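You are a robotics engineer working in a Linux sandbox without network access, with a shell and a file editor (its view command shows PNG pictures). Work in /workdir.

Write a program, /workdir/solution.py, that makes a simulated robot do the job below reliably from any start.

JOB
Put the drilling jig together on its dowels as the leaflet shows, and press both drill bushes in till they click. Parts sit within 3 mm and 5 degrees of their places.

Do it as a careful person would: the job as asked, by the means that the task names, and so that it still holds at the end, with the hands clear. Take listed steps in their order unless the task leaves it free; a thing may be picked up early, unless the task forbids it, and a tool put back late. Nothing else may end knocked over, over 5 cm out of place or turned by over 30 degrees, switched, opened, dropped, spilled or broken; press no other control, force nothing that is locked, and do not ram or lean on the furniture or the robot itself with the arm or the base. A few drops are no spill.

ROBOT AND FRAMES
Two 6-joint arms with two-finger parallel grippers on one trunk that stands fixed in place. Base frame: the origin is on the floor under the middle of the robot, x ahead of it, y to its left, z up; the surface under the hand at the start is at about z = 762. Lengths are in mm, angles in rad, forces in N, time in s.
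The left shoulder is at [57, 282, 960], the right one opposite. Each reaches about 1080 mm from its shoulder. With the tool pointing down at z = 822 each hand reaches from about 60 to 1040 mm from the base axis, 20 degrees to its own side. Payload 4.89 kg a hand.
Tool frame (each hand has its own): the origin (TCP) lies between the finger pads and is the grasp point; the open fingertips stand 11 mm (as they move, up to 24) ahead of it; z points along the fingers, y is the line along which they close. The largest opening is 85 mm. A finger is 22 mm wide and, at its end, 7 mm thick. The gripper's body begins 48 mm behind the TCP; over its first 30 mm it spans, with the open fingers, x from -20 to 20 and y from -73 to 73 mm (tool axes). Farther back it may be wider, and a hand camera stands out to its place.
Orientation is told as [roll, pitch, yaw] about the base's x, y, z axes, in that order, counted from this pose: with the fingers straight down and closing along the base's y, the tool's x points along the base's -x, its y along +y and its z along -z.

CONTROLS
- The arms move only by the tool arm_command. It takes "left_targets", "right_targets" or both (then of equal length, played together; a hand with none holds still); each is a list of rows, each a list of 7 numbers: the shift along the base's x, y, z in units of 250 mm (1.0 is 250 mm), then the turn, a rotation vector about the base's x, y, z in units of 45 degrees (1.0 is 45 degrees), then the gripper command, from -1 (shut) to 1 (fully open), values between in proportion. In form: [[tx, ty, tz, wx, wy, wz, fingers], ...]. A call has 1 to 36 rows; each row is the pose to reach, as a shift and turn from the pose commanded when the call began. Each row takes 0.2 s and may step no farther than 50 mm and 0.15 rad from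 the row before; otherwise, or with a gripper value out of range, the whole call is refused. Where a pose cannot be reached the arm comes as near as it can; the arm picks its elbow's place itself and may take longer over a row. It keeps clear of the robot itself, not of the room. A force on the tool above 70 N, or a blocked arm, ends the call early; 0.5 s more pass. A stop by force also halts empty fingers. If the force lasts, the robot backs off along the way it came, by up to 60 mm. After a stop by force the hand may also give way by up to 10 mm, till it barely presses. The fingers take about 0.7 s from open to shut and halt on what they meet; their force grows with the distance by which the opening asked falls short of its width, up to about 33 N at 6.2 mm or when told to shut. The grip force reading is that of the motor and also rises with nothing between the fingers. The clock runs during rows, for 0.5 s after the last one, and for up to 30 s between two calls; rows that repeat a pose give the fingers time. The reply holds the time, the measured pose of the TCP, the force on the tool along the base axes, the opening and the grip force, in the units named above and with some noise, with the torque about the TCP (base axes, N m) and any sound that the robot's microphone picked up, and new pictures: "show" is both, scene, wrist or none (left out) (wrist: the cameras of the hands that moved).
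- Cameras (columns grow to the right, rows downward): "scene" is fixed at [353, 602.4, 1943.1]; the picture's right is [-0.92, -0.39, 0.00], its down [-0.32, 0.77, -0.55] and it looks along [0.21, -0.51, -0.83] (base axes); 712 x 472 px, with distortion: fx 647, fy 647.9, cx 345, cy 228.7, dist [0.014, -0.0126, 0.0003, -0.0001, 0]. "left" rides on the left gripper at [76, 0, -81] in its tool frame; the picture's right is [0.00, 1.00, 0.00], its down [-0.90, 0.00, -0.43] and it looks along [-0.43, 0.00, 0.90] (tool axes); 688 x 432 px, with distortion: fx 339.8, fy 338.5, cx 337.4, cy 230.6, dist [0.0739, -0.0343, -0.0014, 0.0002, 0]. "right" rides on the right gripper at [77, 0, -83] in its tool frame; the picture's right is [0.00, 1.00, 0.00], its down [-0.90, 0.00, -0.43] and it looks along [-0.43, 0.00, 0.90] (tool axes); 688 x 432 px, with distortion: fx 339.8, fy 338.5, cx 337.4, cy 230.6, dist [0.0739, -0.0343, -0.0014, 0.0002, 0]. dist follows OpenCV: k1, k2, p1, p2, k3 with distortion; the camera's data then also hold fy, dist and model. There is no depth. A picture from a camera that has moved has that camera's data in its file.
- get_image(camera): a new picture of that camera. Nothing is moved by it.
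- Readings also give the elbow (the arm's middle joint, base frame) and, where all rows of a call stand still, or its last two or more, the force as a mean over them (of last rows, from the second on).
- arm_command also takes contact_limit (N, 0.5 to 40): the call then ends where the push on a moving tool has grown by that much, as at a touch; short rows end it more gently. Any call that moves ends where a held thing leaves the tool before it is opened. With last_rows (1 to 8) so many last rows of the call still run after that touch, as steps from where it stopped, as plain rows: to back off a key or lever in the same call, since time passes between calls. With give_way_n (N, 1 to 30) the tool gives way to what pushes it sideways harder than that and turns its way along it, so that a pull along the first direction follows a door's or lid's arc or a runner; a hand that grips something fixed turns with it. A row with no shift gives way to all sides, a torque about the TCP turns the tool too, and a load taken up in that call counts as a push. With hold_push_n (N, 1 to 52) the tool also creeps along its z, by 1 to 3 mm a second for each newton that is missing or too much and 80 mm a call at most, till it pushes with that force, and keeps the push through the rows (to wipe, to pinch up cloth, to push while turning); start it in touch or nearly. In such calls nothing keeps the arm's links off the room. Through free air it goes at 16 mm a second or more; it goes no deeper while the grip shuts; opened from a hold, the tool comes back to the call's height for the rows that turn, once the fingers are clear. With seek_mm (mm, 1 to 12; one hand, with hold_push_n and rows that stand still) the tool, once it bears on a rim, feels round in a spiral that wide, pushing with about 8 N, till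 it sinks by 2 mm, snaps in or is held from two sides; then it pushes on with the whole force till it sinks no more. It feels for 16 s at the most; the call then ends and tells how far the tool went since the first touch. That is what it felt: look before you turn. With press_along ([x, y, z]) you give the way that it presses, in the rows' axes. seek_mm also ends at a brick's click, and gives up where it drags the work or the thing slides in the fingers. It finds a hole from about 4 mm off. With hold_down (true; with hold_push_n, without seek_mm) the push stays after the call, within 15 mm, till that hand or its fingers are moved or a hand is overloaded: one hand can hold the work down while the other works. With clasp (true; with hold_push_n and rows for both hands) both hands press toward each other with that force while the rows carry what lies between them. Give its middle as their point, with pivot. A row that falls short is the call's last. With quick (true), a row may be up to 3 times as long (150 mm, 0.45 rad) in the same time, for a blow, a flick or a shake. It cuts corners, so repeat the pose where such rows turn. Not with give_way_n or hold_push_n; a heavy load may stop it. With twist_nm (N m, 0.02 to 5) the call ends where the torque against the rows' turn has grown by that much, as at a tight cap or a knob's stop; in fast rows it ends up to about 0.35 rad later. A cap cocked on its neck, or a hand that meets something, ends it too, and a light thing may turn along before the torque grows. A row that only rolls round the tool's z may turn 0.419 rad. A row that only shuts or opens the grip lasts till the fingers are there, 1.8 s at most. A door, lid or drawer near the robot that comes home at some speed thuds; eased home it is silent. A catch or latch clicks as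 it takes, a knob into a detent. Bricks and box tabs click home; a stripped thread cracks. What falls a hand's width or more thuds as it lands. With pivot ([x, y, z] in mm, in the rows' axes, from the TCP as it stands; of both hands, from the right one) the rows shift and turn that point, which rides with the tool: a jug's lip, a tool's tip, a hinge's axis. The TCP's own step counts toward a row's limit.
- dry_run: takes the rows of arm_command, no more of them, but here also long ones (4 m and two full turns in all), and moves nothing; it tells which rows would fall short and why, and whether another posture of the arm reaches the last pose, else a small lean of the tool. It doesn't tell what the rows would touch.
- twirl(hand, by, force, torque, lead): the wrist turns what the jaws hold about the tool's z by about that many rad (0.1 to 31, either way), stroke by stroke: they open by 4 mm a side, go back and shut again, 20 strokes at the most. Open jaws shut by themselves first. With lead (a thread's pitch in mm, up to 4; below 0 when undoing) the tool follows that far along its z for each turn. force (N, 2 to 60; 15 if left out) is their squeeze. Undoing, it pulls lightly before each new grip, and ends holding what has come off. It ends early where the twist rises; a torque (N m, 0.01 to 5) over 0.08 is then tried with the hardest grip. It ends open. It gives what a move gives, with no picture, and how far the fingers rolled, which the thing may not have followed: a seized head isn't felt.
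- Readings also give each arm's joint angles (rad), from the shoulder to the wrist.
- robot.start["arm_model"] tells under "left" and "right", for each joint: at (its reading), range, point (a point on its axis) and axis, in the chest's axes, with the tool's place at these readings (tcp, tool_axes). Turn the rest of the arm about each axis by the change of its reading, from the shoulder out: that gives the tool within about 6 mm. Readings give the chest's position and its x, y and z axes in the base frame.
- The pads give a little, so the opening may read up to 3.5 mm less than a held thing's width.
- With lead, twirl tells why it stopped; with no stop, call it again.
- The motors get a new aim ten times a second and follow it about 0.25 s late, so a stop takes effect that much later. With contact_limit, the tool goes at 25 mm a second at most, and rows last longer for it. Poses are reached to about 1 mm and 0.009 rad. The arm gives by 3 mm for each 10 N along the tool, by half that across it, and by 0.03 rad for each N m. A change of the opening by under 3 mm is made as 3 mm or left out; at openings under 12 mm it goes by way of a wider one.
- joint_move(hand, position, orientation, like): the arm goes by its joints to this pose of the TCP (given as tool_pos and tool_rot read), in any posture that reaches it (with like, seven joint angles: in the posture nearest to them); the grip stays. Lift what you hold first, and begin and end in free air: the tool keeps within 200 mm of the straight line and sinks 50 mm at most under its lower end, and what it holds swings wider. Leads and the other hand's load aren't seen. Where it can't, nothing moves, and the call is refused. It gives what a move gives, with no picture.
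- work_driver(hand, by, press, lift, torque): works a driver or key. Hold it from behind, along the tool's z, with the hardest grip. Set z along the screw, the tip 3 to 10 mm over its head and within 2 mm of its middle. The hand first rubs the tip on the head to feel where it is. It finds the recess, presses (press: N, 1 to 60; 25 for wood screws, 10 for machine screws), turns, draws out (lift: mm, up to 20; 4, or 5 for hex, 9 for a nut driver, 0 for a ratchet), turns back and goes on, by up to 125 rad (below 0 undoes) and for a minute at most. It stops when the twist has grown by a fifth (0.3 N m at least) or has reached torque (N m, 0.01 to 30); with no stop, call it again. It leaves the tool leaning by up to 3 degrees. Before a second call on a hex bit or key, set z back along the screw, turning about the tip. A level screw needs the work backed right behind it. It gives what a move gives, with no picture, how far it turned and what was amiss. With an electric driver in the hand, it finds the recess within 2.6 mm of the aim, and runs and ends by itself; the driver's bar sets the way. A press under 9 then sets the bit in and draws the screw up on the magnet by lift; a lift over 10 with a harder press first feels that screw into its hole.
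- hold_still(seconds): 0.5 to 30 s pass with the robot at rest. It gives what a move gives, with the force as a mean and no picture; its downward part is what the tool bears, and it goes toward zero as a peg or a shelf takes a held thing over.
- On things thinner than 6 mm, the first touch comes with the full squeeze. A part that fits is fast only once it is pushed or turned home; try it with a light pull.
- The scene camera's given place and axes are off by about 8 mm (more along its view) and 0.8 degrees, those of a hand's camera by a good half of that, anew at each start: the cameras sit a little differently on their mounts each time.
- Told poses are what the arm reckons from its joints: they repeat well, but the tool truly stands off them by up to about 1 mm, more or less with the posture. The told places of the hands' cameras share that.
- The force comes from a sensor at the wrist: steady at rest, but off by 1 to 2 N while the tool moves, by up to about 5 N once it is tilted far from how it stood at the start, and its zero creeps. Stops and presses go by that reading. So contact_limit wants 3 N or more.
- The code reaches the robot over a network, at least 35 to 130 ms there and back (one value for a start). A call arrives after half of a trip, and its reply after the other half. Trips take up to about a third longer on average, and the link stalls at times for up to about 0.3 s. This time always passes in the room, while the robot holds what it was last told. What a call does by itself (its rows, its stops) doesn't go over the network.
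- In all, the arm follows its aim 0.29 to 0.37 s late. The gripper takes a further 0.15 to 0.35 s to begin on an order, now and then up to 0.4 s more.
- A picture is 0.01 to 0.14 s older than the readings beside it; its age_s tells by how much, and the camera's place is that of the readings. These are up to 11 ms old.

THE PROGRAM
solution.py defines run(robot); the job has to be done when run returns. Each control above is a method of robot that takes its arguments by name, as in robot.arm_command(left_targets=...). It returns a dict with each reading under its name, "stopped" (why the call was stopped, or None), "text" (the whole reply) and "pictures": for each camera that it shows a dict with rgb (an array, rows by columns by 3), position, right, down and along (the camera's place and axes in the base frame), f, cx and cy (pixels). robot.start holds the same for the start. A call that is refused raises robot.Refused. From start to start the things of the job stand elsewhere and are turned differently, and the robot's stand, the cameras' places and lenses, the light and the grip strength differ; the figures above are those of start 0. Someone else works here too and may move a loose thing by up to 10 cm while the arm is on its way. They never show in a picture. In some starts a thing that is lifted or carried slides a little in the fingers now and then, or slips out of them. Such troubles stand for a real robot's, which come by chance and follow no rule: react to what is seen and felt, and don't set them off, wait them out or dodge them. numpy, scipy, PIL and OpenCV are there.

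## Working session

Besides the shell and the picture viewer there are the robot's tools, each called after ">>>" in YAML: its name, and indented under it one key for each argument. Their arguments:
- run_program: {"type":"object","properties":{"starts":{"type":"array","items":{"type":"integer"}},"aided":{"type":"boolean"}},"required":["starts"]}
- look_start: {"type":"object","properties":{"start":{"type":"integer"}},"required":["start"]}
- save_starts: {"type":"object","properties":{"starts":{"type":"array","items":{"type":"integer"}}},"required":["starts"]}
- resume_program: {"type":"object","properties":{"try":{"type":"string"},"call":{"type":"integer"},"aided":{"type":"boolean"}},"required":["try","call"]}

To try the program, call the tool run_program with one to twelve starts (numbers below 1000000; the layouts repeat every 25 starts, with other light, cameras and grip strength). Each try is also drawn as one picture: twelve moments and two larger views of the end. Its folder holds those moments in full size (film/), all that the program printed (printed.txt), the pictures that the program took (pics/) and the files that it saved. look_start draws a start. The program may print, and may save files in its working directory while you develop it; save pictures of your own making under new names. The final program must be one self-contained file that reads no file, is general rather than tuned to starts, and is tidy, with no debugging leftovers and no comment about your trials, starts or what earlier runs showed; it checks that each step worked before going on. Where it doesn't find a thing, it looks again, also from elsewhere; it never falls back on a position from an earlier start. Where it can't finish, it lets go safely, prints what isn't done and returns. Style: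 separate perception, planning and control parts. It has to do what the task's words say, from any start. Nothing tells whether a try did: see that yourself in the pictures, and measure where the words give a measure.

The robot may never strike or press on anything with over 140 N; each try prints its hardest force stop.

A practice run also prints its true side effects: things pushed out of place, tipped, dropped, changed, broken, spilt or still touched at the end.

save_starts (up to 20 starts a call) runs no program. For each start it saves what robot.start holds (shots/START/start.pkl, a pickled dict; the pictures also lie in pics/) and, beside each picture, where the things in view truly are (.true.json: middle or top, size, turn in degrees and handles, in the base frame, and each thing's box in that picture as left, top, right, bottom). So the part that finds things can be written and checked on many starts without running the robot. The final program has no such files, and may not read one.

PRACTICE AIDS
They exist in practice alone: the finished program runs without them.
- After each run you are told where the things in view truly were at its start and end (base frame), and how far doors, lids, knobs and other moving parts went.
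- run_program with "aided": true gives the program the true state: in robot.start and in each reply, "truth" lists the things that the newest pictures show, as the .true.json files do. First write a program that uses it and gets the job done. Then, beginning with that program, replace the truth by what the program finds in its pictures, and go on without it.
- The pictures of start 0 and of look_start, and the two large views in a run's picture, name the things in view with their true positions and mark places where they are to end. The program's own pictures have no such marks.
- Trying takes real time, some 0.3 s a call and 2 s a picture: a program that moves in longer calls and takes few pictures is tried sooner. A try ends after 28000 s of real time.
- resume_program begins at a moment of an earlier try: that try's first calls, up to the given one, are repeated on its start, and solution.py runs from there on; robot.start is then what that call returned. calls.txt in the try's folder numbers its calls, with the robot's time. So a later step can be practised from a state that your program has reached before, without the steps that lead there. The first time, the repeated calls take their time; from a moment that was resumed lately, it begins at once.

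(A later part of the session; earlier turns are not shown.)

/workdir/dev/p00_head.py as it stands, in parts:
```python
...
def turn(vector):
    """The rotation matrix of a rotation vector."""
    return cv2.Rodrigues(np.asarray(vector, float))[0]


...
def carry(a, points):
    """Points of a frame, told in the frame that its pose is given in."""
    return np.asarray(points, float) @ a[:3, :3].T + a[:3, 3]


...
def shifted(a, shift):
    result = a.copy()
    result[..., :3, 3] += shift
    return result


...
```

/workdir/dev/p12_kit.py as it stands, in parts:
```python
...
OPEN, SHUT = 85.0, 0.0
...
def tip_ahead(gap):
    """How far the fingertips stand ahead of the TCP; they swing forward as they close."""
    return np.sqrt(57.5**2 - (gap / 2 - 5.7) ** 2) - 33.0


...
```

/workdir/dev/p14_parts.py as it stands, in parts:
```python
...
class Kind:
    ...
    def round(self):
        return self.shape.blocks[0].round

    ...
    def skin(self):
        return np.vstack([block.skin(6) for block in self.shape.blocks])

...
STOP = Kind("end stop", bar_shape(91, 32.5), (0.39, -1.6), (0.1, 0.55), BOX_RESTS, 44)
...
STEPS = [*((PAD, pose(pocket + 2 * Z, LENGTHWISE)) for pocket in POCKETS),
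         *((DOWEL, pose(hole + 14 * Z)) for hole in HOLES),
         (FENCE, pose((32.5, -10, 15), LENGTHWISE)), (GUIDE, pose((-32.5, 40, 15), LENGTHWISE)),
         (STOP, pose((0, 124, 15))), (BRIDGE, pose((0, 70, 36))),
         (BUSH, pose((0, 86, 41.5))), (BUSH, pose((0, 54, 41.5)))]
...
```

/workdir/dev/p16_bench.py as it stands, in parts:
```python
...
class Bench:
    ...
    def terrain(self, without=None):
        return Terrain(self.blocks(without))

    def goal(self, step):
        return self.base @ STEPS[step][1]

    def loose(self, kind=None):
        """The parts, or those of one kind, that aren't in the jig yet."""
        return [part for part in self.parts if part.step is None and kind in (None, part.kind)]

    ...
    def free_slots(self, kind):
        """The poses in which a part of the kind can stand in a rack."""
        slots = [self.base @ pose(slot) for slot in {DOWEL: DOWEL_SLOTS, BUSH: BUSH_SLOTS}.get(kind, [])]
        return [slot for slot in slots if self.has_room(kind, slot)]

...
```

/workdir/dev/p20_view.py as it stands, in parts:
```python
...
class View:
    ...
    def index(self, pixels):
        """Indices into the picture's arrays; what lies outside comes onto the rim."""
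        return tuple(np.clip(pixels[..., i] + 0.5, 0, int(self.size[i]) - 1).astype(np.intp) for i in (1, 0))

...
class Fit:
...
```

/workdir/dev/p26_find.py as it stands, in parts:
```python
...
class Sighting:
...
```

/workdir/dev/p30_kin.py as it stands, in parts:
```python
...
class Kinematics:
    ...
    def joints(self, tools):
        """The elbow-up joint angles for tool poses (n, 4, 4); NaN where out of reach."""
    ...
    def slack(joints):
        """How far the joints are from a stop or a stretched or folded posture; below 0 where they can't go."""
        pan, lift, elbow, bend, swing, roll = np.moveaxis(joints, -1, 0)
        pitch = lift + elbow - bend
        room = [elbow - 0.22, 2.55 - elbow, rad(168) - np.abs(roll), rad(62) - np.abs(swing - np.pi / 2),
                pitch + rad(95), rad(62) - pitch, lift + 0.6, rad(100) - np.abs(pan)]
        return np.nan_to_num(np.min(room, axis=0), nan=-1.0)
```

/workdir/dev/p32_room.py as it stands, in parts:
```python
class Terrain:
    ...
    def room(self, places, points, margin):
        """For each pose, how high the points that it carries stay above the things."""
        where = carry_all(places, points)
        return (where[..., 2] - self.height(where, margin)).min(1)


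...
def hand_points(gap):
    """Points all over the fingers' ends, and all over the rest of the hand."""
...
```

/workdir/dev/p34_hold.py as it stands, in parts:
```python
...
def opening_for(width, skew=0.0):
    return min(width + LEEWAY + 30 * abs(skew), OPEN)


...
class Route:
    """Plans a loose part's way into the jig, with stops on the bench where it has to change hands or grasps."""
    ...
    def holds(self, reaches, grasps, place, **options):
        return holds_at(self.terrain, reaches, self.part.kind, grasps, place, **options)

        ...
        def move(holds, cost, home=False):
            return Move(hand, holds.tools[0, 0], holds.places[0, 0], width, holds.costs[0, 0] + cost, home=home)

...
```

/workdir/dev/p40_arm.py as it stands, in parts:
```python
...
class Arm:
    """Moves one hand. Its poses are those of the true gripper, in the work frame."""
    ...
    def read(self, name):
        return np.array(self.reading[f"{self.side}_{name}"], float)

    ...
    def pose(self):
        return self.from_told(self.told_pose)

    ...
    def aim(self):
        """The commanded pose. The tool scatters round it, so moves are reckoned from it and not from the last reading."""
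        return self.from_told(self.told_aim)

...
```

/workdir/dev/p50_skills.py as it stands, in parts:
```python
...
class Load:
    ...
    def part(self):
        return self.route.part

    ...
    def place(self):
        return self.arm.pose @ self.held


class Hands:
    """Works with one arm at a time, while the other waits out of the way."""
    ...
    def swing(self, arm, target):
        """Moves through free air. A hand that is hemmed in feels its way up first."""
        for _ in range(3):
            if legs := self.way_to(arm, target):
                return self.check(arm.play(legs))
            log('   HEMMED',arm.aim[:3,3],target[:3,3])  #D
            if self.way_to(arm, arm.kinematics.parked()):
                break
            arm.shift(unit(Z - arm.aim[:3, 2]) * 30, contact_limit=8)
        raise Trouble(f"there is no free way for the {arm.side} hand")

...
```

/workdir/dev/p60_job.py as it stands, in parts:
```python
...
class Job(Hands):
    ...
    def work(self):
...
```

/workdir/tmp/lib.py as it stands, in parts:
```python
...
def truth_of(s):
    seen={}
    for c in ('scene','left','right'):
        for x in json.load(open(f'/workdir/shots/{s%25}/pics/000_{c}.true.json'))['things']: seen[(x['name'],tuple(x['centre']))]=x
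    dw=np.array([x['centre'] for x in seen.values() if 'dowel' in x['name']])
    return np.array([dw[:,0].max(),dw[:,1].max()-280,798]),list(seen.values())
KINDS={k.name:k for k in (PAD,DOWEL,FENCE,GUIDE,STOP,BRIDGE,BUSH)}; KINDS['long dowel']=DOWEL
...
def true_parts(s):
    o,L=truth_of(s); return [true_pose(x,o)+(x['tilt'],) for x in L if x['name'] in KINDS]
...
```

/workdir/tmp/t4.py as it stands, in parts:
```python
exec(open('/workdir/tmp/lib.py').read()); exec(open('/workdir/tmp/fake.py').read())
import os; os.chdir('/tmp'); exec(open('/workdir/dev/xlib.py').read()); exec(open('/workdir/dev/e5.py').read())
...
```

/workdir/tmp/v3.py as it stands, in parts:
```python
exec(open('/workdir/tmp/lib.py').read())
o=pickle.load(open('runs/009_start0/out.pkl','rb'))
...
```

```bash
cd /workdir; cat dev/p60_job.py dev/xlib.py; cat tmp/fake.py tmp/lib.py tmp/brief.py tmp/resume.py
```

```text
# ======================================================================================
# The job
# ======================================================================================

SURE, LIKELY = 0.56, 0.34  # the merits from which on a sighting is believed: at once, and when nothing better shows
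# Where the left hand's camera looks (x, y, yaw) to survey its half of the bench; the right one mirrors it.
NEAR_TARGETS = [(100, 60, 0), (95, 260, -15), (-90, 260, 15), (-110, 60, 0)]
FAR_TARGETS = [(-260, 100, 0), (-250, 360, 15), (-40, 430, 0), (190, 370, -30)]


class Job(Hands):
    def __init__(self, robot):
        super().__init__(robot)
        self.robot = robot
        self.first_views, self.first_bench = [], Bench()  # the bench as it was before the work began

    def begin(self):
        """Finds the jig, how the cameras sit on the hands, and the parts."""
        rough = find_board([View(picture, told_place(picture)) for picture in self.robot.start["pictures"].values()])
        views = []
        for arm in self.arms:
            arm.kinematics.origin = rough
        for arm in self.arms:
            self.calibrate(arm)
            views += self.survey(arm, NEAR_TARGETS)
        self.take_stock(views, SURE)
        self.search_widely(views, 0, (FAR_TARGETS,))
        self.first_views, self.unseen = views, []
        self.first_bench.parts = [copy.copy(part) for part in self.bench.parts]

    def calibrate(self, arm):
        side, pictures = (1 if arm.side == "left" else -1), []
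        for y, distance, yaw, lean, opening in ((20, 215, 0, 0, OPEN), (50, 185, 0, 0, 42), (40, 220, 80, 0, OPEN), (30, 210, -60, -20, 60)):
            arm.opening = opening
            pictures.append(self.picture_of(arm, (0, y, 0), distance, side * yaw, lean))
        views = [arm.view_of(*picture) for picture in pictures]
        views, bases = zip(*((view, base) for view in views if (base := find_base(view, 0)) is not None))
        arm.set_calibration(*calibrate(views, bases, arm.mount))
        arm.cast = colour_cast([arm.view_of(*picture) for picture in pictures])

    # ---- finding the parts

    def views_of(self, arm, targets, distance):
        """Views of the targets (x, y, yaw) that the hand can get to."""
        arm.opening = OPEN
        pictures = [self.picture_of(arm, (x, y, -20), distance, yaw) for x, y, yaw in targets]
        views = [arm.view_of(*picture) for picture in pictures if picture]
        [keep('survey',v,items=[]) for v in views]  #D
        return views

    def survey(self, arm, targets):
        side = 1 if arm.side == "left" else -1
        return self.views_of(arm, [(x, side * y, side * yaw) for x, y, yaw in targets], 300)

    def nearest_arm(self, point):
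        """The hand that is out, unless the point is well on the other's side."""
        return min(self.arms, key=lambda arm: np.linalg.norm((arm.kinematics.shoulder - point)[:2]) - 120 * (arm in self.busy))

    def look_round(self, point, turned=0):
        return self.views_of(self.nearest_arm(point), [(*point[:2], yaw + turned) for yaw in (-60, 0, 60)], 230)

    def missing(self):
        return [part for part in self.bench.parts if part.place is None]

    def check_stock(self, views):
        """Forgets where a loose part was if the views show its place without it."""
        for part in self.bench.loose():
            others = self.bench.blocks(part)
            if part.place is not None and sum(view.shows(carry(part.place, part.kind.core), others).mean() > 0.7 for view in views) > 1:
                seen = sighting(views, part.kind, part.place, others, 1.5, level=True)
                part.place = seen.place if seen.merit > LIKELY and seen.support > 0.45 else None
                log('  stock',part.kind.name,round(seen.support,2),round(seen.merit,2),seen.place[:3,3].round())  #D

    def is_clutter(self, kind, seen):
        """Whether the first views show the same as a sighting, though no such part lay there."""
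        return (all(np.linalg.norm((part.place - seen.place)[:3, 3]) > kind.radius
                    for part in self.first_bench.placed() if part.kind is kind)
                and sighting(self.first_views, kind, seen.place, self.first_bench.blocks(), 1.5).merit > 0.75 * seen.merit)

    def take_stock(self, views, least, middle=np.zeros(3), reach=1000.0):
        """Looks in the views for the parts that aren't known, and believes sightings from a least merit on."""
        for kind, parts in itertools.groupby(self.missing(), lambda part: part.kind):
            parts = list(parts)
            seated = [seen for seen in find_seated(views, self.bench, parts[0]) if seen.merit > LIKELY + 0.04]
            resting = find_resting(views, self.bench, parts[0], middle, reach) if kind is not DOWEL or len(seated) < len(parts) or len(parts) < 6 else []
            resting = [seen for seen in resting if seen.merit > least and not self.is_clutter(kind, seen)]
            for seen in sorted(seated + resting, key=lambda seen: -seen.merit):
                if parts and self.bench.has_room(kind, seen.place):
                    parts.pop(0).place = seen.place
                    log('  spot',kind.name,round(seen.merit,2),seen.place[:3,3].round(),seen.place[:3,2].round(1))  #D

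    def search_widely(self, views, turned, areas):
        """Adds views of more and more of the bench till all parts are known."""
        for targets in areas:
            if self.missing():
                for arm in sorted(self.arms, key=lambda arm: arm not in self.busy):
                    views += self.survey(arm, [(x, y, yaw + turned) for x, y, yaw in targets])
                self.take_stock(views, SURE)
        self.take_stock(views, LIKELY)

    def search(self, effort):
        """Finds out how things stand: round where the work went on, and then farther off if a part is missing."""
        turned = 25 * ((effort + 1) % 3 - 1)
        views = self.look_round(self.focus, turned)
        self.find_jig(views)
        self.check_stock(views)
        self.take_stock(views, SURE, self.focus, 190)
        self.search_widely(views, turned, (NEAR_TARGETS, FAR_TARGETS))

    # ---- the steps

    def choose(self, step):
        """The route and first move for a step. A part that has fallen onto the jig is taken first."""
        kind, base = STEPS[step][0], BASE.at(self.bench.base)[0]
        parts = [part for part in self.bench.loose(kind) if part.place is not None]
        if not parts:
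            raise Trouble(f"no {kind.name} is to be seen")
        for some in ([part for part in parts if base.distance(part.place[:3, 3] * (1, 1, 0)) < 5], parts):
            if some and (plan := plan_step(self.bench, self.reaches, some, step))[1].cost < np.inf:
                return plan
        self.focus = parts[0].place[:3, 3]
        raise Trouble(f"the {kind.name} can't be grasped where it lies")

    def bring(self, step, tries):
        """Takes a part for the step, and puts it into its seat or onto a stop on its way there."""
        self.take(*self.choose(step))
        for attempt in range(2):
            move, views = self.hover(tries / 2)
            if not move.home:
                return self.set_down()
            if self.insert(step, move, views, 2 * attempt):
                return None
        raise Trouble(f"the {STEPS[step][0].name} doesn't go in")

    def finish(self, part, step, clicked):
        """Presses a seated part home and checks by a picture that it is in its place."""
        arm = self.nearest_arm(part.place[:3, 3])
        if self.press(arm, part, step, clicked):
            views = [arm.look()]
            self.find_jig(views)
            goal = self.bench.goal(step)
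            fit = self.fit_in_jig(views, part, goal)
            log(f'   check {fit.support:.2f} n {fit.count}',offset(goal,fit.place)*DEG,truth_error(arm,part.kind,goal)); keep('check',views[0],items=[(part.kind.name,fit.place)])  #D
            if fit.support > 0.55 and np.linalg.norm(offset(goal, fit.place)[:3]) < 2.8:
                part.place, part.step = fit.place, step
                return
        part.place = None
        raise Trouble(f"the {part.kind.name} isn't home")

    def put_away(self):
        """Sets down what the hand holds, on a free spot if it can get to one, and else where it is."""
        try:
            if self.load:
                self.hover(-np.inf)
        except Trouble as trouble:
            print(f"While putting a part away, {trouble}.")
        if self.load:
            self.set_down()

    def do_step(self, step, first=0, troubled=False):
        """Works at a step till it is done; False if it can't be done."""
        for tries in range(first, 10):
            log(f'STEP {step} try {tries} t {self.robot.now:.0f} call {self.robot.calls}'); snapshot(self,step,tries,troubled)  #D
            try:
                if troubled:
                    self.put_away()
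                    self.search(tries)
                troubled, clicks = False, sum(arm.clicks for arm in self.arms)
                if self.bench.seated(step) is None:
                    self.bring(step, tries)
                if part := self.bench.seated(step):
                    self.finish(part, step, sum(arm.clicks for arm in self.arms) > clicks)
                    return True
            except Trouble as trouble:
                print(f"Step {step + 1}: {trouble}.")
                log('TROUBLE',trouble)  #D
                troubled = True
        return False

    def work(self):
        for step in self.bench.open_steps():
            if not self.do_step(step):
                log('GAVE UP')  #D
                break
        self.put_away()
        for arm in self.arms:
            self.park(arm)


def run(robot):
    job = Job(robot)
    job.begin()
    job.work()


import pickle,time,traceback
np.set_printoptions(precision=1,suppress=True,linewidth=200,floatmode='fixed')
LOG=open('log.txt','w'); DEG=np.array([1,1,1,57.3,57.3,57.3])
def log(*a): print(*a,file=LOG); LOG.flush()
SAVED=[]
def keep(tag,view,**kw):
    kw['items']=[((a.blocks and [(b.place,b.half,b.round) for b in a.blocks],a.edges) if isinstance(a,Shape) else a,p) for a,p in kw.get('items',[])]
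    SAVED.append(dict(tag=tag,rgb=np.uint8(view.rgb+.5),focal=view.focal,centre=view.centre,lens=view.lens,tool=view.tool,place=view.place,gap=view.gap,cast=view.cast,**kw)); log(f'    #{len(SAVED)-1} {tag}') if 0 else None
def said(arm):
    L=[l for l in arm.reading['text'].splitlines() if not l.startswith(('left_','right_','chest','time_s','left joints','right joints'))]
    return ' '.join('LIM' if 'as much as was asked' in l else 'went'+l.split('touch:')[1] if 'first touch:' in l else l.split('): ')[-1].split(';')[0][:90] for l in L)
def truth_error(arm,kind,place):
    """true place less the given one, both relative to the base as this arm has it"""
    T=arm.robot.truth
    if not T: return ''
    o=arm.robot.base
    c=[t for t in T if t['name'].endswith(kind.name)]
    if not c or o is None: return ''
    p=carry(inverse(JOB[0].bench.base),place[:3,3]); R=turn(-Z*rad(o[1]+90))
    t=min(c,key=lambda t:np.linalg.norm(R@(t['centre']-o[0])-p))
    return f"TRUE{R@(t['centre']-o[0])-p} T{t['tilt']}"
JOB=[]; SNAPS={}; RESUME=None
def snapshot(job,step,tries,troubled):
    P=job.bench.parts; L=job.load
    SNAPS[step,tries]=pickle.dumps(dict(call=job.robot.calls,step=step,tries=tries,troubled=troubled,base=job.bench.base,focus=job.focus,busy=[job.arms.index(a) for a in job.busy],
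        parts=[(p.place,p.step) for p in P],first=[p.place for p in job.first_bench.parts],tbase=job.robot.base,
        load=L and (job.arms.index(L.arm),P.index(L.part),L.held,L.width,L.sinking),
        arms=[({k:v for k,v in a.__dict__.items() if k not in('robot','kinematics','reading')},a.kinematics.__dict__) for a in job.arms]))
def thaw(d):
    v=View.__new__(View); v.__dict__.update(d); v.rgb=np.float32(cv2.imdecode(d['rgb'],1) if d['rgb'].ndim<3 else d['rgb']); v.size=np.array(v.rgb.shape[1::-1]); v.eye=v.place[:3,3]
    v.fingers=[b.moved(v.tool) for b in finger_blocks(v.gap)]; return v
def restore(robot,S):
    job=Job.__new__(Job); JOB.append(job); job.robot=robot; job.arms=[]; robot.calls=S['call']; robot.base=robot.base or S['tbase']
    for a,k in S['arms']:
        arm=Arm.__new__(Arm); arm.__dict__.update(a); arm.robot=robot; arm.reading=robot.start; arm.kinematics=Kinematics.__new__(Kinematics); arm.kinematics.__dict__.update(k); job.arms.append(arm)
    job.reaches=[a.kinematics for a in job.arms]; job.bench=Bench(); job.bench.base=S['base']; job.first_bench=Bench(); job.unseen=[]; job.focus=S['focus']; job.busy=[job.arms[i] for i in S['busy']]
    for p,q,(pl,st),f in zip(job.bench.parts,job.first_bench.parts,S['parts'],S['first']): p.place,p.step,q.place=pl,st,f
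    job.first_views=[thaw(d) for d in S.get('views',[])]; L=S['load']
    job.load=L and Load(job.arms[L[0]],Route(job.bench,job.reaches,job.bench.parts[L[1]],S['step']),*L[2:])
    return job
class Spy:
    def __init__(s,r): s.r=r; s.start=r.start; s.Refused=r.Refused; s.now=0; s.truth=None; s.base=None; s.calls=-1; s.note(r.start)
    def note(s,x):
        s.now=x.get('time_s',s.now); s.calls+=1
        if x.get('truth'):
            s.truth=x['truth']
            for t in s.truth:
                if t['name']=='jig base': s.base=(np.array(t['centre'])+(0,0,12),t['yaw'])
        return x
    def __getattr__(s,k): return lambda **kw: s.note(getattr(s.r,k)(**kw))
_run,_init=run,Job.__init__
def _init2(self,robot): JOB.append(self); _init(self,robot)
Job.__init__=_init2
def run(robot):
    robot=Spy(robot)
    try:
        if RESUME:
            import base64
            S=pickle.loads(base64.b64decode(RESUME)); job=restore(robot,S)
            if job.do_step(S['step'],S['tries'],S['troubled']) and S['more']: job.work()
        else: _run(robot)
        log('END',robot.now)
    except Exception: log(traceback.format_exc())
    finally: pickle.dump(SAVED,open('views.pkl','wb')); pickle.dump(SNAPS,open('snaps.pkl','wb'))
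# kinematic stand-in for the robot: checks row limits, blank pictures
class Refused(Exception): pass
class Fake:
    Refused=Refused
    def __init__(s,n):
        s.start=start_of(n); s.r=dict(s.start); s.t=0
        s.T={k:pose(s.start[k+'_tool_pos'],Rotation.from_euler('xyz',s.start[k+'_tool_rot']).as_matrix()@DOWN) for k in ('left','right')}
        s.M={k:inverse(s.T[k])@told_place(s.start['pictures'][k]) for k in s.T}
    def arm_command(s,left_targets=None,right_targets=None,**o):
        k='left' if left_targets else 'right'; rows=np.array(left_targets or right_targets); assert len(rows)<=36
        last=T0=s.T[k]
        for r in rows:
            T=pose(T0[:3,3]+r[:3]*250,turn(r[3:6]*np.pi/4)@T0[:3,:3]); d=offset(last,T); last=T
            assert np.linalg.norm(d[:3])<50 and np.linalg.norm(d[3:])<.15,d
        s.T[k]=T; s.t+=.2*len(rows)+.5; s.r=dict(s.r)
        s.r.update({k+'_tool_pos':T[:3,3],k+'_tool_rot':Rotation.from_matrix(T[:3,:3]@DOWN).as_euler('xyz'),k+'_finger_gap':(r[6]+1)*42.5,'stopped':None,'time_s':s.t,'text':''}); return s.r
    def get_image(s,camera):
        p=dict(s.start['pictures'][camera]); C=s.T[camera]@s.M[camera]; p.update(position=C[:3,3],right=C[:3,0],down=C[:3,1],along=C[:3,2]); return {'pictures':{camera:p}}
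import glob,pickle,sys,time
for _f in sorted(glob.glob('/workdir/dev/p[0-8]*.py')): exec(compile(open(_f).read(),_f,'exec'))
np.set_printoptions(precision=3,suppress=True,linewidth=170)
def draw(view,items,k=2,crop=None,gamma=.75):
    im=(255*np.clip(view.rgb[:,:,::-1]/255.,0,1)**gamma).astype(np.uint8)
    im=cv2.resize(im,None,fx=k,fy=k,interpolation=cv2.INTER_CUBIC)
    for it in items:
        sh,pl=it[:2]; col=it[2] if len(it)>2 else (0,255,0)
        P=carry(pl,sh.seen_from(carry(inverse(pl),view.eye))[0]) if hasattr(sh,'edges') else carry(pl,sh)
        for u in view.project(P): cv2.circle(im,tuple(((u+.5)*k).astype(int)),1 if k>2 or col[2] else 0,col,-1)
    if crop is not None:
        c=(view.project(np.array(crop[0],float))*k).astype(int); r=crop[1]*k
        im=cv2.copyMakeBorder(im,2000,2000,2000,2000,0); c+=2000
        im=im[c[1]-r:c[1]+r,c[0]-r:c[0]+r]
    return np.ascontiguousarray(im[::-1,::-1])
def grid(ims,n,path='/workdir/tmp/a.png'):
    ims=list(ims)
    while len(ims)%n: ims.append(ims[0]*0)
    cv2.imwrite(path,np.vstack([np.hstack(ims[i:i+n]) for i in range(0,len(ims),n)]))
def old_views(run,file,calrun):
    out=[]
    for s in pickle.load(open(f'/workdir/runs/{run}/{file}','rb')):
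        if isinstance(s,tuple):
            pic=s[0]; side='right' if len(out)<11 else 'left'; gap=85.2
        else: pic,side,gap=s['pic'],s['side'],s['gap']
        m,G,b,M=pickle.load(open(f'/workdir/tmp/mount_{calrun}_{side}.pkl','rb'))
        v=View(pic,inverse(G)@m,told_place(pic)@inverse(M)@G,gap); v.base=b; out.append(v)
    return out
def ortho(v,z,xr,yr,k=4,step=10):
    xs=np.arange(xr[1],xr[0],-1/k); ys=np.arange(yr[1],yr[0],-1/k)
    P=np.stack(np.broadcast_arrays(xs[:,None],ys[None],z),-1)
    im=sample(v.rgb,v.project(carry(v.base,P)))
    im=np.ascontiguousarray((255*(im[:,:,::-1]/255.)**.75).astype(np.uint8))
    for x in range(-400,400,step):
        for y in range(-500,500,step):
            cv2.circle(im,(int((yr[1]-y)*k),int((xr[1]-x)*k)),2 if x%50==0 and y%50==0 else 1,(255,0,0) if x%50==0 and y%50==0 else (0,0,0),-1)
    return im
def load_views(run):
    out=[]
    for s in pickle.load(open(f'/workdir/runs/{run}/views.pkl','rb')):
        v=View.__new__(View); v.__dict__.update(s); v.rgb=s['rgb'].astype(np.float32)/(256 if s['rgb'].dtype==np.uint16 else 1); v.size=np.array(v.rgb.shape[1::-1]); v.eye=v.place[:3,3]
        v.fingers=[] if v.gap is None else [b.moved(v.tool) for b in finger_blocks(v.gap)]; out.append(v)
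    return out
import json
def start_of(s): return pickle.load(open(f'/workdir/shots/{s%25}/start.pkl','rb'))
def truth_of(s):
    seen={}
    for c in ('scene','left','right'):
        for x in json.load(open(f'/workdir/shots/{s%25}/pics/000_{c}.true.json'))['things']: seen[(x['name'],tuple(x['centre']))]=x
    dw=np.array([x['centre'] for x in seen.values() if 'dowel' in x['name']])
    return np.array([dw[:,0].max(),dw[:,1].max()-280,798]),list(seen.values())
KINDS={k.name:k for k in (PAD,DOWEL,FENCE,GUIDE,STOP,BRIDGE,BUSH)}; KINDS['long dowel']=DOWEL
def true_pose(x,o):
    k=KINDS[x['name']]; c=np.array(x['centre'])-o; yaw=rad(x['yaw']); t=x['tilt']
    if k is BRIDGE: yaw+=np.pi/2
    R=turn(Z*yaw)
    if k.round: R=R@turn(Y*rad(t))
    elif t==90: R=R@ON_SIDE
    elif t:
        n=unit((c-np.clip(c,(-115,-310,-99),(185,310,99))))
        R=turn(np.cross(Z,n)*rad(t))@R
    return k,pose(c,R)
def true_parts(s):
    o,L=truth_of(s); return [true_pose(x,o)+(x['tilt'],) for x in L if x['name'] in KINDS]
DS=[50,51,53,54,55,57,60,63,65,69,72,73]
def survey_views(s):
    V=load_views(f'007_start{s}')
    for k in (0,8):
        for v in V[k:k+8]: v.cast=(0,0)
        c=colour_cast(V[k:k+4])
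        for v in V[k:k+8]: v.cast=c; v.__dict__.pop('colours',None)
    return V
def pose_err(k,a,b):
    if k.round:
        d=a[:3,2]@b[:3,2]; ang=np.degrees(np.arccos(np.clip(abs(d) if k.reversible else d,-1,1)))
    else: ang=min(np.degrees(np.linalg.norm(offset(a@S,b)[3:])) for S in k.symmetries)
    return np.linalg.norm(a[:3,3]-b[:3,3]),ang
def items_of(v):
    out=[]
    for a,p in v.items:
        out.append((KINDS[a].shape if isinstance(a,str) else Shape([Block(*b) for b in a[0]],a[1]),p))
    return out
def tagged(run,tag): return [v for v in load_views(run) if v.tag==tag]
def plot(series,w=1200,h=170,step=.5):
    im=np.full((h,w,3),255,np.uint8); S=np.array(series); lo,hi=S.min()-.1,S.max()+.1
    Y_=lambda v:int((hi-v)/(hi-lo)*(h-1))
    for g in np.arange(np.ceil(lo/step)*step,hi,step): cv2.line(im,(0,Y_(g)),(w,Y_(g)),(215,215,215) if abs(g)>1e-6 else (90,90,90),1)
    for s,c in zip(S,((200,0,0),(0,0,220),(0,150,0))):
        p=np.array([(int(i*(w-1)/(len(s)-1)),Y_(v)) for i,v in enumerate(s)]); cv2.polylines(im,[p],False,c,1,cv2.LINE_AA)
        for q in p: cv2.circle(im,tuple(q),2,c,-1)
    im[-2:]=0; return im
import sys,re,glob
# brief.py RUN : one line a start
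for d in sorted(glob.glob(f'/workdir/runs/{sys.argv[1]}_start*'),key=lambda d:int(d.split('start')[-1])):
    L=open(d+'/log.txt').read().splitlines(); out=[]; s=int(d.split('start')[-1])
    for l in L:
        w=l.split()
        if not w: continue
        if w[0]=='STEP': cur=w[1]; out.append(f'|{cur}' if w[3]=='0' else '+')
        elif w[0]=='SEEK': out.append(f'S{float(w[2]):.0f}')
        elif w[0]=='more': out.append(f'm{float(w[2]):.0f}')
        elif w[0]=='press' and w[1]!='8' and not(w[1]=='28' and int(cur)>11): out.append(f'p{w[1]}:{float(w[3]):.0f}')
        elif w[0]=='set': out.append('stop')
        elif w[0]=='TROUBLE': out.append('<'+' '.join(w[1:])[:60]+'>')
        elif w[0] in('END','GAVE'): out.append(l[:9])
        elif 'Error' in l or 'Trouble:' in l or 'Refused' in l: out.append('!!'+l[:150])
        elif w[0]=='held':
            v=[float(x) for x in re.search(r'\[(.*?)\]',l).group(1).split()]
            if max(map(abs,v))>2.5: out.append('slid'+str(v).replace(' ',''))
    print(s,f'(L{s%25})',re.sub(r'(\|\d+ )+(?=\|)','',' '.join(out)))
# resume.py RUN STEP TRY [more] : builds solution.py that goes on from that snapshot
import sys,pickle,base64,os,cv2
run,step,tries=sys.argv[1],int(sys.argv[2]),int(sys.argv[3])
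S=pickle.loads(pickle.load(open(f'/workdir/runs/{run}/snaps.pkl','rb'))[step,tries]); S['more']=len(sys.argv)>4
V=pickle.load(open(f'/workdir/runs/{run}/views.pkl','rb'))[:8]
S['views']=[dict(v,rgb=cv2.imencode('.jpg',v['rgb'],[1,90])[1].ravel()) for v in V] if all(v['tag']=='survey' for v in V) else []
open('/workdir/tmp/res.py','w').write(f"RESUME='{base64.b64encode(pickle.dumps(S)).decode()}'\n")
os.system('/workdir/build.sh dev /workdir/tmp/res.py'); print('call',S['call'])
```

```bash
cd /workdir; cat > tmp/sim.py <<'EOF'
# planning-only simulation: python tmp/sim.py START...   (perception is stubbed by the truth)
exec(open('/workdir/tmp/lib.py').read()); exec(open('/workdir/tmp/fake.py').read())
import os
VERB=os.environ.get('V'); DEG=np.array([1,1,1,57.3,57.3,57.3]); OUT=[]
def log(*a):
    s=' '.join(map(str,a))
    if VERB: print(s)
    w=s.split()
    if w[0]=='STEP': OUT.append('|'+w[1] if w[3]=='0' else '+')
    if w[0]=='take': OUT.append(w[w.index('lean')-1][0]+w[w.index('lean')+1]+('k' if w[w.index('skew')+1]!='0' else ''))
    if w[0]=='held': OUT.append(('>' if w[-3]=='True' else 's')+w[-1])
    if w[0] in('TROUBLE','HEMMED','GAVE'): OUT.append('<'+s[:70]+'>')
def keep(*a,**k): pass
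def snapshot(*a): pass
def said(a): return ''
def truth_error(*a): return ''
G={}
class Stub:
    def __init__(s,tool): s.tool=tool
Arm.look=lambda s:Stub(s.pose)
sighting=lambda views,kind,place,*a,**k:Sighting(place,1,1)
fit_held=lambda views,kind,held,*a:Fit(held,1,1,100)
Hands.find_jig=lambda s,v:0
Hands.fit_in_jig=lambda s,v,p,near:Fit(near,1,1,100)
def _search(s,e):
    for p,q in zip(s.bench.parts,G['last']):
        if p.place is None: p.place=q
Job.search=_search
def _gap(s):
    j=G['job']
    if s.opening==SHUT and G.get('width') and (j.load is None or j.load.arm is s): return G['width']
    return s.opening
Arm.gap=property(_gap)
_take,_let,_cmd,_sd,_ins,_pr=Hands.take,Hands.let_go,Arm.command,Hands.set_down,Hands.insert,Hands.press
def take(s,route,move): G['last']=[p.place for p in s.bench.parts]; G['width']=move.width; _take(s,route,move)
def let(s,a,w): G['width']=None; _let(s,a,w)
def floored(f,floor):
    def g(s,*a):
        G['floor']=floor(s,*a)
        try: return f(s,*a)
        finally: G['floor']=None
    return g
def fl_sd(s):
    T=s.bench.terrain(); L=s.load; return lambda tool:T.room((tool@L.held)[None],L.part.kind.skin,0)[0]
def fl_ins(s,step,*a):
    L=s.load; return lambda tool:(tool@L.held)[2,3]-s.bench.goal(step)[2,3]
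def fl_pr(s,arm,part,step,c):
    top=s.bench.goal(step)[2,3]+part.kind.skin[:,2].max(); return lambda tool:carry(tool,hand_points(0)[0])[:,2].min()-top
def cmd(s,targets,**o):
    targets=np.array(targets); J=s.kinematics.joints(targets)
    if s.kinematics.slack(J).min()<-0.02: OUT.append(f'!reach{s.kinematics.slack(J).min():.2f}')
    f=G.get('floor')
    if f and 'contact_limit' in o and f(targets[-1])<0:
        k=next(i for i,t in enumerate(targets) if f(t)<0); targets=np.r_[targets[:k],[shifted(targets[k],-Z*f(targets[k]))]]
        _cmd(s,targets,**o); return 'touch'
    if f and f(targets[-1])<-.1 and G['job'].load is None: s.clicks+=1; targets[:,2,3]=np.maximum(targets[:,2,3],s.aim[2,3])
    return _cmd(s,targets,**o)
Hands.take,Hands.let_go,Arm.command=take,let,cmd
Hands.set_down,Hands.insert,Hands.press=floored(_sd,fl_sd),floored(_ins,fl_ins),floored(_pr,fl_pr)
class F(Fake):
    calls=0
    now=property(lambda s:s.t)
def new_job(s):
    r=F(s); job=Job(r); G.clear(); G['job']=job; o,_=truth_of(s); OUT.clear()
    for a in job.arms: a.kinematics.origin=pose(o)
    job.unseen=[]; TP=true_parts(s)
    for p in job.bench.parts:
        t=next((t for t in TP if t[0] is p.kind),None)
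        if t is None: print('no truth for',p.kind.name); p.place=job.bench.free_slots(p.kind)[0]; continue
        TP=[u for u in TP if u is not t]; p.place=t[1]
    G['last']=[p.place for p in job.bench.parts]
    return job
if __name__=='__main__':
    import io,contextlib
    for s in map(int,sys.argv[1:]):
        job=new_job(s); t=time.time()
        with contextlib.redirect_stdout(sys.stdout if VERB else io.StringIO()): job.work()
        print(s,f'cpu {time.time()-t:.0f} sim {job.robot.t:.0f}',' '.join(OUT),flush=True)
EOF
export OMP_NUM_THREADS=1 OPENBLAS_NUM_THREADS=1; V=1 timeout 500 python tmp/sim.py 19 2>&1 | tail -60 | cut -c1-200
```

```text
STEP 8 try 1 t 186 call 0
  take long fence right lean 60 skew 0 w 26 cost 3.0 sup 1.00 merit 1.00 [0. 0. 0. 0. 0. 0.] at [-240. -140.   84.] 
   gap 26.0 F [-0.1  0.2  0.1] off [-0. -0. -0.  0. -0. -0.]
   held sup 1.00 n 100 [0. 0. 0. 0.]   home False lean 30
   set at [-240. -140.  -21.] [-0.  0.  1.] [-0.1  0.2  0.1] 
STEP 8 try 2 t 209 call 0
  take long fence right lean 0 skew 0 w 26 cost 0.4 sup 1.00 merit 1.00 [0. 0. 0. 0. 0. 0.] at [-240. -140.  -21.] 
   gap 26.0 F [-0.1  0.2  0.1] off [-0.  0. -0. -0. -0. -0.]
   held sup 1.00 n 100 [0. 0. 0. 0.]   home True lean 0
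   aligned [ 0.   0.  46.5  0.  -0.   0. ] entry [0. 0.]
   down h -0.0 [0. 0.] F [-0.1  0.2  0.1]  
   press 8 h 0.0 [ 0. -0.] F [-0.1  0.2  0.1]  
   check 1.00 n 100 [0. 0. 0. 0. 0. 0.] 
STEP 9 try 0 t 235 call 0
  take short guide left lean 0 skew 0 w 26 cost 0.5 sup 1.00 merit 1.00 [0. 0. 0. 0. 0. 0.] at [115. 230.  -9.] 
   gap 26.0 F [0.3 0.4 0.1] off [-0.  0. -0.  0.  0. -0.]
   held sup 1.00 n 100 [0. 0. 0. 0.]   home True lean 0
   aligned [ 0.   0.  46.5  0.  -0.   0. ] entry [0. 0.]
   down h -0.0 [0. 0.] F [0.3 0.4 0.1]  
   press 8 h 0.0 [0. 0.] F [0.3 0.4 0.1]  
   check 1.00 n 100 [0. 0. 0. 0. 0. 0.] 
STEP 10 try 0 t 266 call 0
  take end stop left lean 15 skew 0 w 26 cost 0.9 sup 1.00 merit 1.00 [0. 0. 0. 0. 0. 0.] at [140. 117.  -9.] 
   gap 26.0 F [0.3 0.4 0.1] off [ 0. -0.  0.  0.  0. -0.]
   held sup 1.00 n 100 [0. 0. 0. 0.]   home True lean 15
   aligned [ 0.   0.  46.5 -0.   0.   0. ] entry [0. 0.]
   down h 0.0 [0. 0.] F [0.3 0.4 0.1]  
   press 8 h 0.0 [-0.  0.] F [0.3 0.4 0.1]  
   check 1.00 n 100 [0. 0. 0. 0. 0. 0.] 
STEP 11 try 0 t 289 call 0
  take bush bridge right lean 6 skew 0 w 58 cost 2.0 sup 1.00 merit 1.00 [0. 0. 0. 0. 0. 0.] at [ 178. -315.  -19.] 
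   gap 58.0 F [-0.1  0.2  0.1] off [ 0.  0. -0.  0. -0. -0.]
   held sup 1.00 n 100 [0. 0. 0. 0.]   home True lean 15
   aligned [-0.   0.  16.5 -0.  -0.   0. ] entry [0. 0.]
   down h -0.0 [-0.  0.] F [-0.1  0.2  0.1]  
   press 8 h 0.3 [0. 0.] F [-0.1  0.2  0.1]  
   check 1.00 n 100 [0. 0. 0. 0. 0. 0.] 
STEP 12 try 0 t 316 call 0
  take drill bush right lean 15 skew 0 w 22 cost 1.1 sup 1.00 merit 1.00 [0. 0. 0. 0. 0. 0.] at [ 106. -120.  -14.] 
   gap 22.0 F [-0.1  0.2  0.1] off [ 0.  0. -0. -0. -0. -0.]
   held sup 1.00 n 100 [0. 0. 0. 0.]   home True lean 15
   aligned [ 0.   0.  13.5  0.  -0.   0. ] entry [0. 0.]
   down h 0.0 [0. 0.] F [-0.1  0.2  0.1]  
   press 8 h 0.3 [-0.  0.] F [-0.1  0.2  0.1]  
      push [ 0.     0.    -3.267] [0. 0. 0.]
      push [ 0.     0.    -3.267] [0. 0. 0.]
   press 55 h 0.3 [-0.  0.] clicks 1 
   check 1.00 n 100 [0. 0. 0. 0. 0. 0.] 
STEP 13 try 0 t 336 call 0
  take drill bush right lean 15 skew 0 w 22 cost 1.1 sup 1.00 merit 1.00 [0. 0. 0. 0. 0. 0.] at [ 146. -235.  -14.] 
   gap 22.0 F [-0.1  0.2  0.1] off [-0.  0. -0.  0. -0. -0.]
   held sup 1.00 n 100 [0. 0. 0. 0.]   home True lean 15
   aligned [ 0.   0.  13.5  0.  -0.   0. ] entry [0. 0.]
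   down h 0.0 [0. 0.] F [-0.1  0.2  0.1]  
   press 8 h 0.4 [-0.  0.] F [-0.1  0.2  0.1]  
      push [ 0.    -0.    -3.353] [0. 0. 0.]
      push [ 0.     0.    -3.353] [0. 0. 0.]
   press 55 h 0.4 [-0.  0.] clicks 1 
   check 1.00 n 100 [0. 0. 0. 0. 0. 0.] 
19 cpu 50 sim 362 |0 r0 >0 |1 r0 >0 |2 r15 >15 |3 l0 >0 |4 l0 >0 |5 l0 >0 |6 l0 >0 |7 l0 >0 |8 l45 s45 + r60 s30 + r0 >0 |9 l0 >0 |10 l15 >15 |11 r6 >15 |12 r15 >15 |13 r15 >15
```

```bash
cd /workdir; export OMP_NUM_THREADS=1 OPENBLAS_NUM_THREADS=1; (timeout 560 python tmp/sim.py 0 1 2 3 4 5 6 7 8 9 10 11 > tmp/s1.txt 2>&1 &  timeout 560 python tmp/sim.py 12 13 14 15 16 17 18 20 21 22 23 24 > tmp/s2.txt 2>&1; wait); cat tmp/s1.txt tmp/s2.txt
```

```text
0 cpu 54 sim 358 |0 r0 >0 |1 l17 >0 |2 r0 >0 |3 l0 >0 |4 l0 >0 |5 l0 >0 |6 l0 >0 |7 l0 >0 |8 r0 >0 |9 l0 >0 |10 r0 >0 |11 r0 >0 |12 r0 >0 |13 r0 s0 + r60 >30
1 cpu 53 sim 352 |0 r0 >0 |1 r22 >0 |2 r0 >0 |3 l0 >0 |4 l0 >0 |5 l0 >0 |6 l0 >0 |7 l0 >0 |8 r0 >0 |9 r45 s45 + l60 >30 |10 r0 >0 |11 r0 >0 |12 r4 >0 |13 r0 >0
2 cpu 42 sim 346 |0 r28 >0 |1 r15 >15 |2 l15 >15 |3 l0 >0 |4 l0 >0 |5 l0 >0 |6 l0 >0 |7 l0 >0 |8 l19k >15 |9 l0 >0 |10 r15 >15 |11 r15 >15 |12 l0 >0 |13 r15 >15
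3 cpu 59 sim 364 |0 r0 >0 |1 r13k >30 |2 r0 >0 |3 r0 >0 |4 l0 >0 |5 l0 >0 |6 l0 >0 |7 l0 >0 |8 r0 >0 |9 r30 >30 |10 l14 >0 |11 r11k >0 |12 r0 >0 |13 r60 s30 + r60 >30
4 cpu 56 sim 373 |0 r0 >0 |1 r0 >0 |2 l0 >0 |3 l0 >0 |4 l0 >0 |5 l0 >0 |6 l0 >0 |7 l0 >0 |8 l0 >0 |9 l0 >0 |10 r45 s45 + l45 s45 + l0 >0 |11 r0 >0 |12 r0 >0 |13 r0 >0
5 cpu 47 sim 358 |0 r0 >0 |1 r0 >0 |2 r0 >0 |3 l0 >0 |4 l0 >0 |5 l0 >0 |6 l0 >0 |7 l0 >0 |8 r15 >15 |9 l0 >0 |10 r0 >0 |11 r0 >0 |12 r0 >0 |13 r0 s0 + r60 >30
6 cpu 49 sim 323 |0 r0 >0 |1 r0 >0 |2 r0 >0 |3 l0 >0 |4 l0 >0 |5 l0 >0 |6 l0 >0 |7 l0 >0 |8 r0 >0 |9 l0 >0 |10 l16 >0 |11 r13k >15 |12 r0 >0 |13 r0 >0
7 cpu 119 sim 300 |0 r0 >0 |1 r0 >0 |2 r0 >0 |3 l0 >0 |4 l0 >0 |5 l0 >0 |6 l0 >0 |7 l0 >0 |8 l30 >30 |9 l0 >0 |10 r0 >0 |11 r0 >0 |12 r0 >0 |13 <TROUBLE the drill bush can't be grasped where it lies> + <TROUBLE the drill bush can't be grasped where it lies> + <TROUBLE the drill bush can't be grasped where it lies> + <TROUBLE the drill bush can't be grasped where it lies> + <TROUBLE the drill bush can't be grasped where it lies> + <TROUBLE the drill bush can't be grasped where it lies> + <TROUBLE the drill bush can't be grasped where it lies> + <TROUBLE the drill bush can't be grasped where it lies> + <TROUBLE the drill bush can't be grasped where it lies> + <TROUBLE the drill bush can't be grasped where it lies> <GAVE UP>
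12 cpu 117 sim 243 |0 r0 >0 |1 l35 >0 |2 r0 >0 |3 l0 >0 |4 l0 >0 |5 l0 >0 |6 l0 >0 |7 l0 >0 |8 r15 >15 |9 l0 >0 |10 <TROUBLE the end stop can't be grasped where it lies> + <TROUBLE the end stop can't be grasped where it lies> + <TROUBLE the end stop can't be grasped where it lies> + <TROUBLE the end stop can't be grasped where it lies> + <TROUBLE the end stop can't be grasped where it lies> + <TROUBLE the end stop can't be grasped where it lies> + <TROUBLE the end stop can't be grasped where it lies> + <TROUBLE the end stop can't be grasped where it lies> + <TROUBLE the end stop can't be grasped where it lies> + <TROUBLE the end stop can't be grasped where it lies> <GAVE UP>
13 cpu 37 sim 330 |0 r16 >0 |1 r18 >0 |2 r15 >15 |3 l15 >15 |4 l15 >15 |5 l15 >15 |6 l0 >0 |7 l0 >0 |8 r27k >15 |9 l15 >15 |10 l14 >0 |11 r20 >30 |12 r15 >15 |13 r15 >15
14 cpu 41 sim 328 |0 r0 >0 |1 r20 >0 |2 l0 >0 |3 l0 >0 |4 l0 >0 |5 l0 >0 |6 l0 >0 |7 l0 >0 |8 l15 >15 |9 l0 >0 |10 l15 >15 |11 r0 >0 |12 l0 >0 |13 l0 >0
15 cpu 42 sim 332 |0 r0 >0 |1 l25 >0 |2 l0 >0 |3 l0 >0 |4 l0 >0 |5 l0 >0 |6 l0 >0 |7 l0 >0 |8 l0 >0 |9 l0 >0 |10 l0 >0 |11 r5 >15 |12 l0 >0 |13 r0 >0
16 cpu 49 sim 349 |0 r0 >0 |1 r0 >0 |2 r0 >0 |3 l0 >0 |4 l0 >0 |5 l0 >0 |6 l0 >0 |7 l0 >0 |8 r0 >0 |9 l0 >0 |10 l0 >0 |11 r0 >0 |12 r0 >0 |13 r60 s30 + l60 >30
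17 cpu 44 sim 325 |0 r0 >0 |1 l20 >0 |2 r0 >0 |3 l0 >0 |4 l0 >0 |5 l0 >0 |6 l0 >0 |7 l0 >0 |8 l15 >15 |9 l0 >0 |10 l0 >0 |11 r0 >0 |12 r4 >0 |13 r0 >0
18 cpu 122 sim 309 |0 r0 >0 |1 l0 >0 |2 r15 >15 |3 l0 >0 |4 l0 >0 |5 l0 >0 |6 l0 >0 |7 l0 >0 |8 l32k >30 |9 l15 >15 |10 l11k >0 |11 r15 >15 |12 r15 >15 |13 <TROUBLE the drill bush can't be grasped where it lies> + <TROUBLE the drill bush can't be grasped where it lies> + <TROUBLE the drill bush can't be grasped where it lies> + <TROUBLE the drill bush can't be grasped where it lies> + <TROUBLE the drill bush can't be grasped where it lies> + <TROUBLE the drill bush can't be grasped where it lies> + <TROUBLE the drill bush can't be grasped where it lies> + <TROUBLE the drill bush can't be grasped where it lies> + <TROUBLE the drill bush can't be grasped where it lies> + <TROUBLE the drill bush can't be grasped where it lies> <GAVE UP>
20 cpu 47 sim 343 |0 r0 >0 |1 l0 >0 |2 r0 >0 |3 r0 >0 |4 l0 >0 |5 r0 >0 |6 l0 >0 |7 l0 >0 |8 r0 >0 |9 l0 >0 |10 l0 >0 |11 r11 >0 |12 r0 >0 |13 r0 >0
21 cpu 48 sim 323 |0 r0 >0 |1 r16 >0 |2 l0 >0 |3 l0 >0 |4 l0 >0 |5 l0 >0 |6 l0 >0 |7 l0 >0 |8 l0 >0 |9 l0 >0 |10 l0 >0 |11 r0 >0 |12 l0 >0 |13 r0 >0
```

```bash
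cd /workdir; cat > tmp/q.py <<'EOF'
exec(open('/workdir/tmp/lib.py').read())
for s in (0,5,7,8,18,12):
    o,L=truth_of(s); print(s,o)
    for x in L:
        if 'bush' in x['name'] and 'drill' in x['name'] or (s==12 and x['name'] in KINDS and 'dowel' not in x['name']): print('  ',x['name'],np.array(x['centre'])-o,x['yaw'],x['tilt'],x.get('size'))
EOF
python tmp/q.py; ls shots/12/pics; (timeout 400 python tmp/sim.py 8 9 10 11 > tmp/s1.txt 2>&1 &  timeout 400 python tmp/sim.py 22 23 24 > tmp/s2.txt 2>&1; wait); cat tmp/s1.txt tmp/s2.txt | cut -c1-330
```

```text
0 [715. -70. 798.]
   drill bush [ -20. -212.  -14.] 81.0 0 [22.0, 21.0, 21.0]
   drill bush [  75. -338.  -26.] 2.0 90 [22.0, 21.0, 21.0]
5 [765. -70. 798.]
   drill bush [ 138. -326.  -26.] 1.0 90 [22.0, 21.0, 21.0]
   drill bush [-110. -159.  -14.] 110.0 0 [22.0, 21.0, 21.0]
7 [765. -20. 798.]
   drill bush [-127.   -5.  -26.] 100.0 75 [22.0, 21.0, 21.0]
   drill bush [  89. -115.  -14.] 162.0 0 [22.0, 21.0, 21.0]
8 [715. -20. 798.]
   drill bush [-128.   23.  -26.] 52.0 76 [22.0, 21.0, 21.0]
   drill bush [  81. -223.  -14.] -71.0 0 [22.0, 21.0, 21.0]
18 [815. -20. 798.]
   drill bush [ 119. -302.  -14.] -64.0 0 [22.0, 21.0, 21.0]
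   drill bush [-127. -138.  -26.] 99.0 75 [22.0, 21.0, 21.0]
12 [765. -70. 798.]
   backing pad [  -6. -203.  -14.] -178.0 0 [60.0, 34.0, 20.0]
   backing pad [-126.  -51.  -19.] 88.0 35 [60.0, 34.0, 20.0]
   long fence [150.  20.  -9.] -90.0 0 [240.0, 26.0, 30.0]
   short guide [166. 272.  -9.] 15.0 0 [140.0, 26.0, 30.0]
   end stop [83.  2. -9.] -90.0 0 [91.0, 26.0, 30.0]
   bush bridge [ 181. -287.  -18.] 83.0 0 [58.0, 91.0, 12.0]
   drill bush [-84.  33. -14.] -155.0 0 [22.0, 21.0, 21.0]
   drill bush [ -36. -261.  -14.] -135.0 0 [22.0, 21.0, 21.0]
000_left.json
000_left.png
000_left.true.json
000_right.json
000_right.png
000_right.true.json
000_scene.json
000_scene.png
000_scene.true.json
8 cpu 131 sim 297 |0 r0 >0 |1 r0 >0 |2 r0 >0 |3 l0 >0 |4 l0 >0 |5 l0 >0 |6 l0 >0 |7 l0 >0 |8 l0 >0 |9 l0 >0 |10 l0 >0 |11 r0 >0 |12 r0 >0 |13 <TROUBLE the drill bush can't be grasped where it lies> + <TROUBLE the drill bush can't be grasped where it lies> + <TROUBLE the drill bush can't be grasped where it lies> + <TROUBLE the d
9 cpu 46 sim 325 |0 r0 >0 |1 r0 >0 |2 r0 >0 |3 l0 >0 |4 l0 >0 |5 l0 >0 |6 l0 >0 |7 l0 >0 |8 l30 >30 |9 l0 >0 |10 l0 >0 |11 r0 >0 |12 l0 >0 |13 r0 >0
10 cpu 52 sim 375 |0 r0 >0 |1 l19 >0 |2 l0 >0 |3 l0 >0 |4 l0 >0 |5 l0 >0 |6 l0 >0 |7 l0 >0 |8 l19k >15 |9 l0 >0 |10 l15 >15 |11 r30 >30 |12 l15 >15 |13 r60 s30 + l60 >30
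11 cpu 46 sim 322 |0 r0 >0 |1 r0 >0 |2 r0 >0 |3 l0 >0 |4 l0 >0 |5 l0 >0 |6 l0 >0 |7 l0 >0 |8 l15 >15 |9 l0 >0 |10 l13 >0 |11 r0 >0 |12 l0 >0 |13 r4 >0
22 cpu 58 sim 343 |0 r33 >0 |1 r15 >15 |2 l15 >15 |3 l0 >0 |4 l0 >0 |5 l0 >0 |6 l0 >0 |7 l0 >0 |8 l19k >15 |9 l0 >0 |10 l15 s15 + l0 >0 |11 r15 >15 |12 l0 >0 |13 r15 >15
23 cpu 39 sim 331 |0 r0 >0 |1 r0 >0 |2 r15 >15 |3 l15 >15 |4 l15 >15 |5 l15 >15 |6 l0 >0 |7 l0 >0 |8 r19k >15 |9 r0 >0 |10 l15 >15 |11 r15 >15 |12 l15 >15 |13 r15 >15
24 cpu 45 sim 323 |0 r0 >0 |1 r0 >0 |2 r0 >0 |3 l0 >0 |4 l0 >0 |5 l0 >0 |6 l0 >0 |7 l0 >0 |8 l30 >30 |9 r0 >0 |10 l0 >0 |11 r0 >0 |12 r0 >0 |13 r15 >15
```

```bash
cd /workdir; cat > tmp/q.py <<'EOF'
__name__='x'; exec(open('/workdir/tmp/sim.py').read())
job=new_job(12); B=job.bench
for st in range(10):
    p=B.loose(STEPS[st][0])[0]; p.place,p.step=B.goal(st),st
p=B.loose(STOP)[0]; r=Route(B,job.reaches,p,10); g=r.grasps
print(len(g.tools),np.isfinite(r.direct).sum())
for skew in (0,.2,-.2,.4,-.4):
    h=r.holds(job.reaches,g,p.place,skew=skew); print(skew,np.isfinite(h.costs).sum())
    tips = np.array([pose(Z * tip_ahead(width)) for width in g.widths])
    tools = ((p.place@STOP.symmetries)[:, None] @ (g.tools @ tips @ pose(rotation=turn(X * skew)) @ np.linalg.inv(tips))).reshape(-1,4,4)
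    tools=tools[(tools[:,2,2]<-.5)&(abs(tools[:,2,1])<.6)]
    for gap in (26,30,35,opening_for(26,skew)):
        e,rs=hand_points(round(gap)); a=r.terrain.room(tools,e,1.2); b=r.terrain.room(tools,rs,6); b2=r.terrain.room(tools,rs,3)
        print('   gap',gap,'ends ok',(a>.8).sum(),'rest ok',(b>3).sum(),'both',((a>.8)&(b>3)).sum(),'tight',((a>.8)&(b2>2)).sum(), 'best rest',b[a>.8].max(initial=-99))
EOF
python tmp/q.py
```

```text
936 24
0 0
   gap 26 ends ok 10 rest ok 0 both 0 tight 10 best rest -2.9999980926583305
   gap 30 ends ok 10 rest ok 0 both 0 tight 0 best rest -2.7082009036487804
   gap 35 ends ok 10 rest ok 0 both 0 tight 0 best rest -2.24146572989309
   gap 35.0 ends ok 10 rest ok 0 both 0 tight 0 best rest -2.24146572989309
0.2 0
   gap 26 ends ok 250 rest ok 75 both 75 tight 170 best rest 16.402133221871324
   gap 30 ends ok 50 rest ok 90 both 40 tight 50 best rest 17.27293524085634
   gap 35 ends ok 60 rest ok 100 both 60 tight 60 best rest 18.469607383421092
   gap 41.0 ends ok 20 rest ok 10 both 10 tight 20 best rest 5.870889486625856
-0.2 0
   gap 26 ends ok 250 rest ok 75 both 75 tight 170 best rest 16.402133221871324
   gap 30 ends ok 50 rest ok 90 both 40 tight 50 best rest 17.27293524085634
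   gap 35 ends ok 60 rest ok 100 both 60 tight 60 best rest 18.469607383421092
   gap 41.0 ends ok 20 rest ok 10 both 10 tight 20 best rest 5.870889486625856
0.4 0
   gap 26 ends ok 190 rest ok 336 both 190 tight 190 best rest 35.7020855179123
   gap 30 ends ok 180 rest ok 336 both 180 tight 180 best rest 35.192011842252164
   gap 35 ends ok 130 rest ok 332 both 130 tight 130 best rest 34.64835754955703
   gap 47.0 ends ok 85 rest ok 210 both 85 tight 85 best rest 29.424346032793004
-0.4 0
   gap 26 ends ok 190 rest ok 336 both 190 tight 190 best rest 35.7020855179123
   gap 30 ends ok 180 rest ok 336 both 180 tight 180 best rest 35.192011842252164
   gap 35 ends ok 130 rest ok 332 both 130 tight 130 best rest 34.64835754955703
   gap 47.0 ends ok 85 rest ok 210 both 85 tight 85 best rest 29.424346032793004
```

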